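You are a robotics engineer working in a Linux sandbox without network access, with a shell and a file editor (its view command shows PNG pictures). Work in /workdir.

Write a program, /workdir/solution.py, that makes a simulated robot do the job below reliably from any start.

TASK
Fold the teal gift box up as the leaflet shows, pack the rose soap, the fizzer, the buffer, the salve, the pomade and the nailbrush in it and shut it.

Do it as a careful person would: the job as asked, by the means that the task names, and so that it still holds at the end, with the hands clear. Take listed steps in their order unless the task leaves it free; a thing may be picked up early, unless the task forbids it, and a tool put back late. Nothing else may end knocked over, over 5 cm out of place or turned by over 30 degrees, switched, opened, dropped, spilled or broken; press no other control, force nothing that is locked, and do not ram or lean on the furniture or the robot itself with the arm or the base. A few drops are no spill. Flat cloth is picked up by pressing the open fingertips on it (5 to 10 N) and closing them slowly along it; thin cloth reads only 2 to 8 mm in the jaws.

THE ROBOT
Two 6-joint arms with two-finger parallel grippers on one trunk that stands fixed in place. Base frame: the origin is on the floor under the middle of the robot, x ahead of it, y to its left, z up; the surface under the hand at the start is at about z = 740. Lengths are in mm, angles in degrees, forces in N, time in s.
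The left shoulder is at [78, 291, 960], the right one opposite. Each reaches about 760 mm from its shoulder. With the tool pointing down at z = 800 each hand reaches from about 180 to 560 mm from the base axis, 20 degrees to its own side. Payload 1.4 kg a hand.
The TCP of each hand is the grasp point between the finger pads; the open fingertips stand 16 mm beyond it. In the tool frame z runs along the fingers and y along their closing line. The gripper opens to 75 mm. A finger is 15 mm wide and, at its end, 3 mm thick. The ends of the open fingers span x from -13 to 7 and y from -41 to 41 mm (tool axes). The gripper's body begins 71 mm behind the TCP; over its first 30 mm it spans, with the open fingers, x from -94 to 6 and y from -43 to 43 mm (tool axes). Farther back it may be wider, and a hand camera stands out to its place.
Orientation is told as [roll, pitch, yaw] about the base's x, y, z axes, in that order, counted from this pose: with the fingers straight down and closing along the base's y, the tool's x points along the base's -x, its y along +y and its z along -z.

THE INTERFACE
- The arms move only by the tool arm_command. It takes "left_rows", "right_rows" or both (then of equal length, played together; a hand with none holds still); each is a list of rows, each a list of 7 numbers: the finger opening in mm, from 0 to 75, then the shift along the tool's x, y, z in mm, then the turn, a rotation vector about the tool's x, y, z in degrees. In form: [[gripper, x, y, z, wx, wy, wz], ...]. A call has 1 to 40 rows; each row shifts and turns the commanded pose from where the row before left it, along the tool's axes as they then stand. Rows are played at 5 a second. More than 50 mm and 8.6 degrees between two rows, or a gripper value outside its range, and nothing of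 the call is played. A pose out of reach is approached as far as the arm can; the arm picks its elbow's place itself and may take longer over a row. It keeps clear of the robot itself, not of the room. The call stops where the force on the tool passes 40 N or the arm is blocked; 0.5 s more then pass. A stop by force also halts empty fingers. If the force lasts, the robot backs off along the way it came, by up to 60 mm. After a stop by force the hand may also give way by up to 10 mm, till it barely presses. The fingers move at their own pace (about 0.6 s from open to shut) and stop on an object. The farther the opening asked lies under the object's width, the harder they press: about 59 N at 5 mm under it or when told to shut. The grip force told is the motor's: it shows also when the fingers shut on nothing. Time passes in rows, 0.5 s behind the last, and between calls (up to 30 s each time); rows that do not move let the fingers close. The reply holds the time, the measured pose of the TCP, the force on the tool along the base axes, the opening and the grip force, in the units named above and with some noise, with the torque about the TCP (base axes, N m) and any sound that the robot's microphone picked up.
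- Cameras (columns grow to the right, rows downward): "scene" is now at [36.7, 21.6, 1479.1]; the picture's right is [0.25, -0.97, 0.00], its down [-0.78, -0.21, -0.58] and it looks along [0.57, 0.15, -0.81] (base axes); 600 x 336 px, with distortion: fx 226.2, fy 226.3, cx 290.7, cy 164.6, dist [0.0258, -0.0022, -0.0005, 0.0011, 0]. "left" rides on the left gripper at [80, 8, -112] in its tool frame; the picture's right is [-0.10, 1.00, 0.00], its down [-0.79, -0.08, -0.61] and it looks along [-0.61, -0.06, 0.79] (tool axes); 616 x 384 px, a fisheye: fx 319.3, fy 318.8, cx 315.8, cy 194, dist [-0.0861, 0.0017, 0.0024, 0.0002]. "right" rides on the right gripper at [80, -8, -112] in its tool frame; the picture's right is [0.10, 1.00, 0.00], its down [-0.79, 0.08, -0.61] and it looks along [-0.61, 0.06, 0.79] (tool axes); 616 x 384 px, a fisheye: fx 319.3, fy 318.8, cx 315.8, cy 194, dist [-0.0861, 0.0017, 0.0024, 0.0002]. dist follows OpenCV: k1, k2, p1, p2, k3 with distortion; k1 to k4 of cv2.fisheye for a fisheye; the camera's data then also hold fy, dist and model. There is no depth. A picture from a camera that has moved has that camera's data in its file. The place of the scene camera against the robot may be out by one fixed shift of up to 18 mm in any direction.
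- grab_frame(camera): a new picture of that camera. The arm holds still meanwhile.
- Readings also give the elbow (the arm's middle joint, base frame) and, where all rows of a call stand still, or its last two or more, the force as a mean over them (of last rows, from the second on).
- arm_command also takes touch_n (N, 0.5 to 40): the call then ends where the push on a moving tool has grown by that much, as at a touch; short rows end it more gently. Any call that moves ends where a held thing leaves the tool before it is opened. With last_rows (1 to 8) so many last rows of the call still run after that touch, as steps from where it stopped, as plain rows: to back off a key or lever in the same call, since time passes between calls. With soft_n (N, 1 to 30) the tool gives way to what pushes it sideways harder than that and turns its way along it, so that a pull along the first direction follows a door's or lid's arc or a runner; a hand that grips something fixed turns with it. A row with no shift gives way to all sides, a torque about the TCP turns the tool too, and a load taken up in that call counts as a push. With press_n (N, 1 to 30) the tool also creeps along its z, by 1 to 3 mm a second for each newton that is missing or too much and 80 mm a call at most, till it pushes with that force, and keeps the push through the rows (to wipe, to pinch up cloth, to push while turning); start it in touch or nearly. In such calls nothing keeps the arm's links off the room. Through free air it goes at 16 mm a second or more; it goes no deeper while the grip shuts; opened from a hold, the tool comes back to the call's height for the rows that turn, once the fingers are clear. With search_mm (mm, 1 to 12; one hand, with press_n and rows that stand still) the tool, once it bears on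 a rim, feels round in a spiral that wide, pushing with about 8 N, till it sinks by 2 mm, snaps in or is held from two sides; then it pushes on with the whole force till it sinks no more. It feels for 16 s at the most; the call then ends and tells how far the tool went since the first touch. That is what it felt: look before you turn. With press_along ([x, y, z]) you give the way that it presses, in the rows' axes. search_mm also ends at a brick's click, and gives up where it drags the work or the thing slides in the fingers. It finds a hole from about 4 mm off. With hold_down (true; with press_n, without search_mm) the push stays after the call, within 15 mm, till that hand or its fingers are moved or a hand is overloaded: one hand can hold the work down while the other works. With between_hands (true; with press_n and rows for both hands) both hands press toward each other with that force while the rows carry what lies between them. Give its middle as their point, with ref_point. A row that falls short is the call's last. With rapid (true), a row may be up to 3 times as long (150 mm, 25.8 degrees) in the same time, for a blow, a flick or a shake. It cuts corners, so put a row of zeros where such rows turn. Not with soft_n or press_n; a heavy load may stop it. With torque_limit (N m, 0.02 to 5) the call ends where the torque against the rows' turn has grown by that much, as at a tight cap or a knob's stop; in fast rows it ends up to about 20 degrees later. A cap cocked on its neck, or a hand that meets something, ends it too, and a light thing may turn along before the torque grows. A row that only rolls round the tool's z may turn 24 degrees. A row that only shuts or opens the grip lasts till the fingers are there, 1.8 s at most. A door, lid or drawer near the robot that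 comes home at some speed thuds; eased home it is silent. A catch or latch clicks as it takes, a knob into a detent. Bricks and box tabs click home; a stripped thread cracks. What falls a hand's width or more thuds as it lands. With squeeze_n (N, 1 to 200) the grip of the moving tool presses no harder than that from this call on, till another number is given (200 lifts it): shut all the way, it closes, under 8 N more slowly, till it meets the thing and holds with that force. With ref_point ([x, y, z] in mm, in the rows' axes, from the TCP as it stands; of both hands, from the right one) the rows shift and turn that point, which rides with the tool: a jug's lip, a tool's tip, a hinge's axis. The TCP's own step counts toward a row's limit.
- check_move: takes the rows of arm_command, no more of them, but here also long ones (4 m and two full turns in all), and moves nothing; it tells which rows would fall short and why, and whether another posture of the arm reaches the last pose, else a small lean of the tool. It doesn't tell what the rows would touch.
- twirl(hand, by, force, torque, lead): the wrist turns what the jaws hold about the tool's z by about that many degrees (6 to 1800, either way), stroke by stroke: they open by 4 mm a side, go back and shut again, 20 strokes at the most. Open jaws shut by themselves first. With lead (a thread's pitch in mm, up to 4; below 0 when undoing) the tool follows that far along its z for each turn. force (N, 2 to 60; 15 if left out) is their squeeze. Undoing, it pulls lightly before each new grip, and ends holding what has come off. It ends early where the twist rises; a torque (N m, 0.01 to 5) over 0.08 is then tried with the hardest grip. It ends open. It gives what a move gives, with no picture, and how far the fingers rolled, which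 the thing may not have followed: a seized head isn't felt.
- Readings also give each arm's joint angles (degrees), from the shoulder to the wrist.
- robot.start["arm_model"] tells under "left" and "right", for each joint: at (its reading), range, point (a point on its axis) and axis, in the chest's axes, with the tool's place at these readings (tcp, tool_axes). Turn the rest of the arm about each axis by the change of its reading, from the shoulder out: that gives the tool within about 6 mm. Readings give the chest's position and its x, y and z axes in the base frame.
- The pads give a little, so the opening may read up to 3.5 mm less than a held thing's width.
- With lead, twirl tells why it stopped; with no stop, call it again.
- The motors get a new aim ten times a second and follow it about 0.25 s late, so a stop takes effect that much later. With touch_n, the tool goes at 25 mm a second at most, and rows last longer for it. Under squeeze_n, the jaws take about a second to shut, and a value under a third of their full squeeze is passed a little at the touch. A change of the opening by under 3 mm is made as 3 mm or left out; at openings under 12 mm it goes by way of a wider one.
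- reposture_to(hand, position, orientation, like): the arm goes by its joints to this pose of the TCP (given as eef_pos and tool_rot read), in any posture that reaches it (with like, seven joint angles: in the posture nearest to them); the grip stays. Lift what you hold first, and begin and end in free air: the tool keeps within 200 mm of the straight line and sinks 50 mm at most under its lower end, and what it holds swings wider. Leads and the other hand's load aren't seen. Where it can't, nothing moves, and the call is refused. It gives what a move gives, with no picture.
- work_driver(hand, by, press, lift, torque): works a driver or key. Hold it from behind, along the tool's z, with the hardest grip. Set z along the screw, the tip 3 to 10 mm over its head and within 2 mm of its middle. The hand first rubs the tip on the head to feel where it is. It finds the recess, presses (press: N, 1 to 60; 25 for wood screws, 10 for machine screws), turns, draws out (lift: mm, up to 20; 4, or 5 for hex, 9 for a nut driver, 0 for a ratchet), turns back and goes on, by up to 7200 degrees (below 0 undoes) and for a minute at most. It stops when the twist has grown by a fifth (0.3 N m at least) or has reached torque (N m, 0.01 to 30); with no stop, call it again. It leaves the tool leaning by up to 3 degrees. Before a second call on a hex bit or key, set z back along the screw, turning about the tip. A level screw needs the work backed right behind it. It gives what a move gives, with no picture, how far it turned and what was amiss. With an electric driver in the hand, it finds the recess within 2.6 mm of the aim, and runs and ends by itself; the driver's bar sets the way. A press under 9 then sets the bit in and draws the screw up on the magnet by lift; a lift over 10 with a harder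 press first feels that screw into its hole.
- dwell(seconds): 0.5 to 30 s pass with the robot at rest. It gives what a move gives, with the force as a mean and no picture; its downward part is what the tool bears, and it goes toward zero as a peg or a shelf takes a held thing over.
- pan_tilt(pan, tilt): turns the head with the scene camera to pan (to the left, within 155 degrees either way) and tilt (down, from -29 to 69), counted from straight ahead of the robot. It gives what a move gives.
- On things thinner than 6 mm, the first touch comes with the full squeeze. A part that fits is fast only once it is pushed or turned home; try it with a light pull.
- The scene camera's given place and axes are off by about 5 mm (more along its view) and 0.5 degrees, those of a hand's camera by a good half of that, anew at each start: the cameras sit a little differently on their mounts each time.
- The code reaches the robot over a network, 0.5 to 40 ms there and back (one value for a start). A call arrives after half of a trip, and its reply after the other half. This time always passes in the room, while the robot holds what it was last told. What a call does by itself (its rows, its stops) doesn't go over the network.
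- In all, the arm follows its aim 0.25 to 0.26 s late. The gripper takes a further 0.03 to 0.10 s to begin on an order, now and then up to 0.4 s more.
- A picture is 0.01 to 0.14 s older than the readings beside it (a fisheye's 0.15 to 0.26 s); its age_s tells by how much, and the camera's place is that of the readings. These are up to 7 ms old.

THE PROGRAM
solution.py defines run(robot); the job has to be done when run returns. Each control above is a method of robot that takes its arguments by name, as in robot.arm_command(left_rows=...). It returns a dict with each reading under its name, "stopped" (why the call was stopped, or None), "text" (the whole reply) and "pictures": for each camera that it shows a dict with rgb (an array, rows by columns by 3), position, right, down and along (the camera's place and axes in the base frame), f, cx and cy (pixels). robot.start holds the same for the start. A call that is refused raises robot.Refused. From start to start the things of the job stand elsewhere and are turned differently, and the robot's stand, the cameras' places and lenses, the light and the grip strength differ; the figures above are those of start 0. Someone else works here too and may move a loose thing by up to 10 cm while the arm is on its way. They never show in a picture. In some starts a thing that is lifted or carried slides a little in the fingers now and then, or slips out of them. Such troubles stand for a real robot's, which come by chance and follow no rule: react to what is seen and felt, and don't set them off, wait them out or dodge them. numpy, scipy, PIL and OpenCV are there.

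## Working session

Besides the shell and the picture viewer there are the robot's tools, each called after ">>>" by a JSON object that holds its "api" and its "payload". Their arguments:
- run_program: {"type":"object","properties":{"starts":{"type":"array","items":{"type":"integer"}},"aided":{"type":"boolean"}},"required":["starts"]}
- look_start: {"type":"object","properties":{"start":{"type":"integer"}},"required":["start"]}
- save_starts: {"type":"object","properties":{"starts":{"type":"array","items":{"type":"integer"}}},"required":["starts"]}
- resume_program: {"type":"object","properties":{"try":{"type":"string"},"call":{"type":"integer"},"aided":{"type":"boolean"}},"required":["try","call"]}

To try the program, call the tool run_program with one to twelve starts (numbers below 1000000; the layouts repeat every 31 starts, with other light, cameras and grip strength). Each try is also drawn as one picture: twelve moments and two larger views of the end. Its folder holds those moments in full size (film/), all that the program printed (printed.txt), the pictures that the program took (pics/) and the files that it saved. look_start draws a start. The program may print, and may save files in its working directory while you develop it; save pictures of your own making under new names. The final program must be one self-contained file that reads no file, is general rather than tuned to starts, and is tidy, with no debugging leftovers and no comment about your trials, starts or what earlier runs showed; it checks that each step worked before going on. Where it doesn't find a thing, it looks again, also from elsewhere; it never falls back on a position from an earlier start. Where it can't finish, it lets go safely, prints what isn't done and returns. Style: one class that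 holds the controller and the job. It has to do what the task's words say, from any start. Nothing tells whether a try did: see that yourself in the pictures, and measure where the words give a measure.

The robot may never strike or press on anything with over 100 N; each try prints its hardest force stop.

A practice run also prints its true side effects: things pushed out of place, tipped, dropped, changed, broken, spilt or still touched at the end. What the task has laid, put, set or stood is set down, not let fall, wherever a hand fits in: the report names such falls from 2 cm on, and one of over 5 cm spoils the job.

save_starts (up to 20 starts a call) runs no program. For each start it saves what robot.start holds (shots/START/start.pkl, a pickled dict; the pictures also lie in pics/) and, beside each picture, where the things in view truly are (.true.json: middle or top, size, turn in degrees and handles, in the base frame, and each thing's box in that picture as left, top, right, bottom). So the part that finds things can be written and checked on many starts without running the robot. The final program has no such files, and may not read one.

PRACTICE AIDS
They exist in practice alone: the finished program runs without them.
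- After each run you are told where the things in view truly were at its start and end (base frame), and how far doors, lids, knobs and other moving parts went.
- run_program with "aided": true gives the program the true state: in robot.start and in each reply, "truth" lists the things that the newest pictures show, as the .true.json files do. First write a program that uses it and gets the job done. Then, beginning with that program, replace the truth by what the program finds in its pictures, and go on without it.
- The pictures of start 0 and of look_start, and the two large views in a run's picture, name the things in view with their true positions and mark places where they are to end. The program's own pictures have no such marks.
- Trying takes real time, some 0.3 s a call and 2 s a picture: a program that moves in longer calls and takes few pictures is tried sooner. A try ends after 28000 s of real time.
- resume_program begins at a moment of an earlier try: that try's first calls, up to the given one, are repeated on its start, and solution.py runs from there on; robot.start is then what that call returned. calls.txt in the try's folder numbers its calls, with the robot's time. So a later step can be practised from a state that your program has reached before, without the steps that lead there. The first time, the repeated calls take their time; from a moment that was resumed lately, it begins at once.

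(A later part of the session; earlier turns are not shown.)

>>> {"api": "run_program", "payload": {"starts": [2,3,7,8,12,28], "aided": true}}

```text
start 2: the program ran to its end; ended at 1293 s after 673 calls; force stops 0; side effects: gift on the floor; picture: runs/083_start2/film.png
truly, at the start (base frame, mm): teal gift box middle [447.0, -156.0, 741.0], turned 22.0 degrees; rose soap middle [428.0, -426.0, 750.0], turned 95.0 degrees; teal gift box inside top [446.0, -154.0, 743.0], turned 22.0 degrees; fizzer middle [527.0, -429.0, 750.0], turned -99.0 degrees; buffer middle [571.0, 340.0, 750.0], turned 3.0 degrees; salve middle [697.0, -213.0, 749.0], turned -26.0 degrees; pomade middle [540.0, 148.0, 749.0], turned -155.0 degrees; nailbrush middle [330.0, 322.0, 750.0], turned -87.0 degrees; teal gift box left side middle [334.0, -200.0, 741.0], turned to 0.0 degrees (shut 90.0, open 0.0); teal gift box left back ear middle [295.0, -102.0, 741.0], turned to 0.0 degrees (shut 90.0, open 0.0); teal gift box left front ear middle [373.0, -300.0, 741.0], turned to -0.0 degrees (shut 90.0, open 0.0); teal gift box back wall middle [407.0, -57.0, 741.0], turned to -0.0 degrees (shut 90.0, open 0.0); teal gift box left lid wing middle [266.0, -1.0, 741.0], turned to 0.0 degrees (shut 90.0, open 0.0); teal gift box front wall middle [486.0, -255.0, 741.0], turned to -0.0 degrees (shut 90.0, open 0.0); teal gift box lid middle [370.0, 37.0, 741.0], turned to -0.0 degrees (shut 90.0, open 0.0); teal gift box wall top middle [496.0, -281.0, 741.0], turned to -0.0 degrees (shut 90.0, open 0.0)
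truly, at the end (base frame, mm): teal gift box middle [38.0, -501.0, 2.0], turned -122.0 degrees; rose soap middle [428.0, -426.0, 750.0], turned 95.0 degrees; teal gift box inside top [39.0, -502.0, 3.0], turned -122.0 degrees; fizzer middle [527.0, -429.0, 750.0], turned -99.0 degrees; buffer middle [543.0, 313.0, 750.0], turned 0.0 degrees; salve middle [338.0, -365.0, 749.0], turned -145.0 degrees; pomade middle [395.0, 365.0, 749.0], turned -125.0 degrees; nailbrush middle [476.0, 374.0, 750.0], turned 89.0 degrees
truly, parts that move: teal gift box left side turns from 90 (shut) to 0 (open) degrees: 0 at the start, 0 to 143.1 on the way, 87.7 at the end; teal gift box left back ear turns from 90 (shut) to 0 (open) degrees: 0 at the start, -18 to 143.3 on the way, 74.7 at the end; teal gift box left front ear turns from 90 (shut) to 0 (open) degrees: -0 at the start, -18 to 144.4 on the way, 89.4 at the end; teal gift box back wall turns from 90 (shut) to 0 (open) degrees: -0 at the start, -0.6 to 0.1 on the way, -0.2 at the end; teal gift box left lid wing turns from 90 (shut) to 0 (open) degrees: 0 at the start, 0 to 0.1 on the way, 0.1 at the end; teal gift box front wall turns from 90 (shut) to 0 (open) degrees: -0 at the start, -0.7 to 91.1 on the way, 87.5 at the end; teal gift box lid turns from 90 (shut) to 0 (open) degrees: -0 at the start, -0 to 0.2 on the way, -0 at the end; teal gift box wall top turns from 90 (shut) to 0 (open) degrees: -0 at the start, -1 to 57.6 on the way, 41.6 at the end
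FAILED in front 673 RuntimeError('the box cannot be found') 204 inspect: the salve is not where i; 602 lock_tabs: an arm fell short of its; 622 find_box: the box cannot be found; 638 find_box: the box cannot be found; 653 find_box: the box cannot be found; 668 find_box: the box cannot be found

start 3: the program ran to its end; ended at 1249 s after 668 calls; force stops 0; side effects: gift on the floor; picture: runs/083_start3/film.png
truly, at the start (base frame, mm): teal gift box middle [457.0, -39.0, 741.0], turned 1.0 degrees; rose soap middle [442.0, -327.0, 750.0], turned -135.0 degrees; teal gift box inside top [457.0, -37.0, 743.0], turned 1.0 degrees; fizzer middle [333.0, -246.0, 750.0], turned -84.0 degrees; buffer middle [387.0, 479.0, 750.0], turned 117.0 degrees; salve middle [661.0, 78.0, 749.0], turned -34.0 degrees; pomade middle [304.0, 354.0, 749.0], turned 120.0 degrees; nailbrush middle [409.0, 345.0, 750.0], turned -128.0 degrees; teal gift box left side middle [336.0, -42.0, 741.0], turned to 0.0 degrees (shut 90.0, open 0.0); teal gift box left front ear middle [339.0, -149.0, 741.0], turned to -0.0 degrees (shut 90.0, open 0.0); teal gift box left lid wing middle [341.0, 169.0, 741.0], turned to 0.0 degrees (shut 90.0, open 0.0); teal gift box left back ear middle [333.0, 64.0, 741.0], turned to 0.0 degrees (shut 90.0, open 0.0); teal gift box lid middle [451.0, 168.0, 741.0], turned to 0.0 degrees (shut 90.0, open 0.0); teal gift box front wall middle [460.0, -145.0, 741.0], turned to -0.0 degrees (shut 90.0, open 0.0); teal gift box lid flap middle [449.0, 265.0, 741.0], turned to 0.0 degrees (shut 90.0, open 0.0); teal gift box wall top middle [460.0, -173.0, 741.0], turned to -0.0 degrees (shut 90.0, open 0.0)
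truly, at the end (base frame, mm): teal gift box middle [154.0, -361.0, 1.0], turned -86.0 degrees; rose soap middle [442.0, -327.0, 750.0], turned -135.0 degrees; teal gift box inside top [156.0, -361.0, 3.0], turned -86.0 degrees; fizzer middle [523.0, -277.0, 750.0], turned -120.0 degrees; buffer middle [387.0, 479.0, 750.0], turned 117.0 degrees; salve middle [347.0, 374.0, 749.0], turned 85.0 degrees; pomade middle [519.0, 347.0, 749.0], turned -150.0 degrees; nailbrush middle [438.0, 386.0, 750.0], turned 180.0 degrees
truly, parts that move: teal gift box left side turns from 90 (shut) to 0 (open) degrees: 0 at the start, 0 to 138.4 on the way, 87.5 at the end; teal gift box left front ear turns from 90 (shut) to 0 (open) degrees: -0 at the start, -7.9 to 143.8 on the way, 89.5 at the end; teal gift box left lid wing turns from 90 (shut) to 0 (open) degrees: 0 at the start, 0 to 0.1 on the way, 0.1 at the end; teal gift box left back ear turns from 90 (shut) to 0 (open) degrees: 0 at the start, -7.9 to 145.4 on the way, 75.6 at the end; teal gift box lid turns from 90 (shut) to 0 (open) degrees: 0 at the start, -1.3 to 0.4 on the way, -1.3 at the end; teal gift box front wall turns from 90 (shut) to 0 (open) degrees: -0 at the start, -1.3 to 92.4 on the way, 88.5 at the end; teal gift box lid flap turns from 90 (shut) to 0 (open) degrees: 0 at the start, 0 to 0.4 on the way, 0.4 at the end; teal gift box wall top turns from 90 (shut) to 0 (open) degrees: -0 at the start, -0.4 to 58 on the way, 43.7 at the end
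FAILED in front 668 RuntimeError('the box cannot be found') 597 lock_tabs: an arm fell short of its; 617 find_box: the box cannot be found; 633 find_box: the box cannot be found; 648 find_box: the box cannot be found; 663 find_box: the box cannot be found

start 7: the program ran to its end; ended at 2498 s after 1366 calls; force stops 0; side effects: none; picture: runs/083_start7/film.png
truly, at the start (base frame, mm): teal gift box middle [453.0, -171.0, 741.0], turned 4.0 degrees; rose soap middle [469.0, -539.0, 750.0], turned -176.0 degrees; teal gift box inside top [453.0, -169.0, 743.0], turned 4.0 degrees; fizzer middle [365.0, -419.0, 750.0], turned 22.0 degrees; buffer middle [492.0, 322.0, 750.0], turned 159.0 degrees; salve middle [614.0, -381.0, 749.0], turned 98.0 degrees; pomade middle [570.0, 241.0, 749.0], turned 159.0 degrees; nailbrush middle [403.0, 222.0, 750.0], turned -142.0 degrees; teal gift box left front ear middle [339.0, -286.0, 741.0], turned to -0.0 degrees (shut 90.0, open 0.0); teal gift box left side middle [332.0, -179.0, 741.0], turned to 0.0 degrees (shut 90.0, open 0.0); teal gift box front wall middle [460.0, -277.0, 741.0], turned to -0.0 degrees (shut 90.0, open 0.0); teal gift box wall top middle [462.0, -305.0, 741.0], turned to -0.0 degrees (shut 90.0, open 0.0); teal gift box left back ear middle [326.0, -74.0, 741.0], turned to 0.0 degrees (shut 90.0, open 0.0); teal gift box inner wall middle [464.0, -332.0, 741.0], turned to -0.0 degrees (shut 90.0, open 0.0); teal gift box back wall middle [446.0, -65.0, 741.0], turned to -0.0 degrees (shut 90.0, open 0.0); teal gift box left lid wing middle [329.0, 32.0, 741.0], turned to 0.0 degrees (shut 90.0, open 0.0)
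truly, at the end (base frame, mm): teal gift box middle [374.0, -119.0, 742.0], turned 18.0 degrees; rose soap middle [469.0, -539.0, 750.0], turned -176.0 degrees; teal gift box inside top [374.0, -117.0, 743.0], turned 18.0 degrees; fizzer middle [365.0, -419.0, 750.0], turned 22.0 degrees; buffer middle [430.0, 381.0, 750.0], turned -180.0 degrees; salve middle [527.0, -400.0, 749.0], turned 98.0 degrees; pomade middle [533.0, 310.0, 749.0], turned 159.0 degrees; nailbrush middle [529.0, 391.0, 750.0], turned 179.0 degrees; teal gift box left front ear middle [333.0, -214.0, 767.0], turned to 89.6 degrees (shut 90.0, open 0.0); teal gift box wall top middle [398.0, -194.0, 791.0], turned to 80.0 degrees (shut 90.0, open 0.0); teal gift box front wall middle [399.0, -197.0, 766.0], turned to 89.5 degrees (shut 90.0, open 0.0); teal gift box lid flap middle [282.0, 171.0, 742.0], turned to 0.1 degrees (shut 90.0, open 0.0); teal gift box inner wall middle [397.0, -190.0, 768.0], turned to 99.0 degrees (shut 90.0, open 0.0); teal gift box left side middle [282.0, -148.0, 766.0], turned to 88.9 degrees (shut 90.0, open 0.0)
truly, parts that move: teal gift box left front ear turns from 90 (shut) to 0 (open) degrees: -0 at the start, -8 to 147.7 on the way, 89.6 at the end; teal gift box left side turns from 90 (shut) to 0 (open) degrees: 0 at the start, 0 to 138.4 on the way, 88.9 at the end; teal gift box front wall turns from 90 (shut) to 0 (open) degrees: -0 at the start, -1.2 to 92.9 on the way, 89.5 at the end; teal gift box wall top turns from 90 (shut) to 0 (open) degrees: -0 at the start, -0.6 to 89.6 on the way, 80 at the end; teal gift box left back ear turns from 90 (shut) to 0 (open) degrees: 0 at the start, -8 to 144.7 on the way, 75.6 at the end; teal gift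 box inner wall turns from 90 (shut) to 0 (open) degrees: -0 at the start, -0 to 126.3 on the way, 99 at the end; teal gift box back wall turns from 90 (shut) to 0 (open) degrees: -0 at the start, -1.8 to 0.3 on the way, -0 at the end; teal gift box left lid wing turns from 90 (shut) to 0 (open) degrees: 0 at the start, 0 to 162.9 on the way, 90.5 at the end
FAILED in far_wing 1366 RuntimeError('the far wing does not stay up') 829 fold: the far wing does not st; 956 fold: the far wing does not st; 1086 fold: the far wing does not st; 1228 fold: the far wing does not st; 1361 fold: the far wing does not st

start 8: the program ran to its end; ended at 1601 s after 790 calls; force stops 1, the hardest at 256 N; side effects: none; picture: runs/083_start8/film.png
truly, at the start (base frame, mm): teal gift box middle [361.0, -159.0, 741.0], turned 12.0 degrees; rose soap middle [417.0, -534.0, 750.0], turned -49.0 degrees; teal gift box inside top [360.0, -157.0, 743.0], turned 12.0 degrees; fizzer middle [476.0, -420.0, 750.0], turned 103.0 degrees; buffer middle [576.0, 133.0, 750.0], turned 14.0 degrees; salve middle [292.0, -421.0, 749.0], turned -53.0 degrees; pomade middle [491.0, 120.0, 749.0], turned 1.0 degrees; nailbrush middle [370.0, 280.0, 750.0], turned -53.0 degrees; teal gift box left front ear middle [264.0, -288.0, 741.0], turned to -0.0 degrees (shut 90.0, open 0.0); teal gift box front wall middle [382.0, -263.0, 741.0], turned to -0.0 degrees (shut 90.0, open 0.0); teal gift box left side middle [242.0, -183.0, 741.0], turned to 0.0 degrees (shut 90.0, open 0.0); teal gift box wall top middle [388.0, -290.0, 741.0], turned to -0.0 degrees (shut 90.0, open 0.0); teal gift box inner wall middle [393.0, -317.0, 741.0], turned to -0.0 degrees (shut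 90.0, open 0.0); teal gift box left back ear middle [221.0, -80.0, 741.0], turned to 0.0 degrees (shut 90.0, open 0.0); teal gift box right front ear middle [501.0, -240.0, 741.0], turned to -0.0 degrees (shut 90.0, open 0.0); teal gift box back wall middle [339.0, -55.0, 741.0], turned to -0.0 degrees (shut 90.0, open 0.0)
truly, at the end (base frame, mm): teal gift box middle [351.0, -20.0, 742.0], turned -2.0 degrees; rose soap middle [417.0, -534.0, 750.0], turned -49.0 degrees; teal gift box inside top [351.0, -18.0, 743.0], turned -2.0 degrees; fizzer middle [476.0, -420.0, 750.0], turned 103.0 degrees; buffer middle [516.0, 392.0, 750.0], turned 1.0 degrees; salve middle [531.0, -338.0, 749.0], turned 97.0 degrees; pomade middle [434.0, 362.0, 749.0], turned 32.0 degrees; nailbrush middle [528.0, 312.0, 750.0], turned 0.0 degrees; teal gift box lid flap middle [361.0, 284.0, 742.0], turned to 0.0 degrees (shut 90.0, open 0.0); teal gift box left lid wing middle [247.0, 194.0, 742.0], turned to 0.9 degrees (shut 90.0, open 0.0); teal gift box lid middle [358.0, 188.0, 742.0], turned to -0.0 degrees (shut 90.0, open 0.0); teal gift box right lid wing middle [469.0, 187.0, 742.0], turned to 0.0 degrees (shut 90.0, open 0.0)
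truly, parts that move: teal gift box left front ear turns from 90 (shut) to 0 (open) degrees: -0 at the start, -13 to 146.4 on the way, 89.6 at the end; teal gift box front wall turns from 90 (shut) to 0 (open) degrees: -0 at the start, -0.2 to 91.4 on the way, 89.6 at the end; teal gift box left side turns from 90 (shut) to 0 (open) degrees: 0 at the start, 0 to 140.8 on the way, 88.7 at the end; teal gift box wall top turns from 90 (shut) to 0 (open) degrees: -0 at the start, -0.4 to 82.1 on the way, 78 at the end; teal gift box inner wall turns from 90 (shut) to 0 (open) degrees: -0 at the start, -0 to 126.8 on the way, 101 at the end; teal gift box left back ear turns from 90 (shut) to 0 (open) degrees: 0 at the start, -12.9 to 140.4 on the way, 73.1 at the end; teal gift box right front ear turns from 90 (shut) to 0 (open) degrees: -0 at the start, -13.5 to 146.6 on the way, 89.6 at the end; teal gift box back wall turns from 90 (shut) to 0 (open) degrees: -0 at the start, -0.6 to 0.1 on the way, 0 at the end
FAILED in front 790 RuntimeError('the inner wall does not go down') 652 lock_tabs: an arm fell short of its; 689 roll_in: the inner wall does not ; 723 roll_in: the inner wall does not ; 753 roll_in: the inner wall does not ; 785 roll_in: the inner wall does not

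start 12: the program ran to its end; ended at 1476 s after 768 calls; force stops 1, the hardest at 40 N; side effects: none; picture: runs/083_start12/film.png
truly, at the start (base frame, mm): teal gift box middle [499.0, -114.0, 741.0], turned 19.0 degrees; rose soap middle [381.0, -390.0, 750.0], turned -98.0 degrees; teal gift box inside top [499.0, -113.0, 743.0], turned 19.0 degrees; fizzer middle [679.0, -433.0, 750.0], turned 132.0 degrees; buffer middle [654.0, 161.0, 750.0], turned 159.0 degrees; salve middle [331.0, -245.0, 749.0], turned 129.0 degrees; pomade middle [343.0, 252.0, 749.0], turned 152.0 degrees; nailbrush middle [443.0, 278.0, 750.0], turned 61.0 degrees; teal gift box left front ear middle [419.0, -255.0, 741.0], turned to -0.0 degrees (shut 90.0, open 0.0); teal gift box left side middle [385.0, -153.0, 741.0], turned to 0.0 degrees (shut 90.0, open 0.0); teal gift box front wall middle [534.0, -215.0, 741.0], turned to -0.0 degrees (shut 90.0, open 0.0); teal gift box wall top middle [542.0, -241.0, 741.0], turned to -0.0 degrees (shut 90.0, open 0.0); teal gift box left lid wing middle [327.0, 49.0, 741.0], turned to 0.0 degrees (shut 90.0, open 0.0); teal gift box inner wall middle [551.0, -267.0, 741.0], turned to -0.0 degrees (shut 90.0, open 0.0); teal gift box left back ear middle [351.0, -53.0, 741.0], turned to 0.0 degrees (shut 90.0, open 0.0); teal gift box lid middle [433.0, 82.0, 741.0], turned to 0.0 degrees (shut 90.0, open 0.0)
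truly, at the end (base frame, mm): teal gift box middle [296.0, -470.0, 745.0], turned -50.0 degrees; rose soap middle [381.0, -390.0, 750.0], turned -97.0 degrees; teal gift box inside top [297.0, -469.0, 747.0], turned -50.0 degrees; fizzer middle [464.0, -356.0, 750.0], turned -151.0 degrees; buffer middle [374.0, 367.0, 750.0], turned 120.0 degrees; salve middle [535.0, -349.0, 749.0], turned 160.0 degrees; pomade middle [530.0, 301.0, 749.0], turned 152.0 degrees; nailbrush middle [471.0, 372.0, 750.0], turned 0.0 degrees; teal gift box inner wall middle [215.0, -530.0, 782.0], turned to 73.9 degrees (shut 90.0, open 0.0); teal gift box right side middle [354.0, -546.0, 785.0], turned to 80.9 degrees (shut 90.0, open 0.0); teal gift box right back ear middle [398.0, -470.0, 800.0], turned to 75.7 degrees (shut 90.0, open 0.0); teal gift box right front ear middle [274.0, -579.0, 770.0], turned to 79.8 degrees (shut 90.0, open 0.0); teal gift box wall top middle [203.0, -545.0, 765.0], turned to 30.8 degrees (shut 90.0, open 0.0); teal gift box front wall middle [220.0, -534.0, 746.0], turned to 50.4 degrees (shut 90.0, open 0.0); teal gift box left back ear middle [302.0, -357.0, 778.0], turned to 76.5 degrees (shut 90.0, open 0.0); teal gift box left front ear middle [179.0, -470.0, 748.0], turned to 76.8 degrees (shut 90.0, open 0.0)
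truly, parts that move: teal gift box left front ear turns from 90 (shut) to 0 (open) degrees: -0 at the start, -12.1 to 145.5 on the way, 76.8 at the end; teal gift box left side turns from 90 (shut) to 0 (open) degrees: 0 at the start, 0 to 140.4 on the way, 77 at the end; teal gift box front wall turns from 90 (shut) to 0 (open) degrees: -0 at the start, -0.5 to 91.5 on the way, 50.4 at the end; teal gift box wall top turns from 90 (shut) to 0 (open) degrees: -0 at the start, -0.4 to 57.5 on the way, 30.8 at the end; teal gift box left lid wing turns from 90 (shut) to 0 (open) degrees: 0 at the start, 0 to 0 on the way, 0 at the end; teal gift box inner wall turns from 90 (shut) to 0 (open) degrees: -0 at the start, -0 to 126.5 on the way, 73.9 at the end; teal gift box left back ear turns from 90 (shut) to 0 (open) degrees: 0 at the start, -12.1 to 146.8 on the way, 76.5 at the end; teal gift box lid turns from 90 (shut) to 0 (open) degrees: 0 at the start, 0 to 0.2 on the way, 0 at the end
FAILED in front 768 RuntimeError('the box cannot be found') 283 pry: force at 40 N (the readi; 699 lock_tabs: an arm fell short of its; 717 find_box: the box cannot be found; 733 find_box: the box cannot be found; 748 find_box: the box cannot be found; 763 find_box: the box cannot be found

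start 28: the program ran to its end; ended at 736 s after 424 calls; force stops 0; side effects: gift on the floor; picture: runs/083_start28/film.png
truly, at the start (base frame, mm): teal gift box middle [505.0, -15.0, 741.0], turned -159.0 degrees; rose soap middle [609.0, -392.0, 750.0], turned -147.0 degrees; teal gift box inside top [505.0, -16.0, 743.0], turned -159.0 degrees; fizzer middle [469.0, -455.0, 750.0], turned -122.0 degrees; buffer middle [633.0, 307.0, 750.0], turned 84.0 degrees; salve middle [478.0, -344.0, 749.0], turned -129.0 degrees; pomade middle [449.0, 242.0, 749.0], turned -97.0 degrees; nailbrush middle [456.0, 390.0, 750.0], turned -78.0 degrees; teal gift box inner wall middle [446.0, 136.0, 741.0], turned to 0.0 degrees (shut 90.0, open 0.0); teal gift box wall top middle [456.0, 110.0, 741.0], turned to -0.0 degrees (shut 90.0, open 0.0); teal gift box right front ear middle [353.0, 41.0, 741.0], turned to -0.0 degrees (shut 90.0, open 0.0); teal gift box front wall middle [466.0, 84.0, 741.0], turned to -0.0 degrees (shut 90.0, open 0.0); teal gift box left front ear middle [578.0, 129.0, 741.0], turned to -0.0 degrees (shut 90.0, open 0.0); teal gift box right side middle [392.0, -59.0, 741.0], turned to 0.0 degrees (shut 90.0, open 0.0); teal gift box left side middle [618.0, 29.0, 741.0], turned to 0.0 degrees (shut 90.0, open 0.0); teal gift box right back ear middle [431.0, -157.0, 741.0], turned to 0.0 degrees (shut 90.0, open 0.0)
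truly, at the end (base frame, mm): teal gift box middle [453.0, 84.0, 23.0], turned 45.0 degrees; rose soap middle [394.0, -385.0, 750.0], turned -121.0 degrees; teal gift box inside top [454.0, 82.0, 22.0], turned 45.0 degrees; fizzer middle [469.0, -455.0, 750.0], turned -122.0 degrees; buffer middle [431.0, 282.0, 750.0], turned 90.0 degrees; salve middle [511.0, -393.0, 749.0], turned -69.0 degrees; pomade middle [521.0, 271.0, 749.0], turned -97.0 degrees; nailbrush middle [456.0, 390.0, 750.0], turned -78.0 degrees
truly, parts that move: teal gift box inner wall turns from 90 (shut) to 0 (open) degrees: 0 at the start, 0 to 0 on the way, 0 at the end; teal gift box wall top turns from 90 (shut) to 0 (open) degrees: -0 at the start, -0 to -0 on the way, 0 at the end; teal gift box right front ear turns from 90 (shut) to 0 (open) degrees: -0 at the start, -0 to -0 on the way, -0 at the end; teal gift box front wall turns from 90 (shut) to 0 (open) degrees: -0 at the start, -0 to 0.1 on the way, 0 at the end; teal gift box left front ear turns from 90 (shut) to 0 (open) degrees: -0 at the start, -10.9 to 0.5 on the way, 0.5 at the end; teal gift box right side turns from 90 (shut) to 0 (open) degrees: 0 at the start, 0 to 0 on the way, 0 at the end; teal gift box left side turns from 90 (shut) to 0 (open) degrees: 0 at the start, 0 to 139.8 on the way, 62.2 at the end; teal gift box right back ear turns from 90 (shut) to 0 (open) degrees: 0 at the start, 0 to 0 on the way, 0 at the end
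FAILED in near_wall 424 RuntimeError('the box cannot be found') 358 fold: the box is not where it ; 374 find_box: the box cannot be found; 389 find_box: the box cannot be found; 404 find_box: the box cannot be found; 419 find_box: the box cannot be found
```

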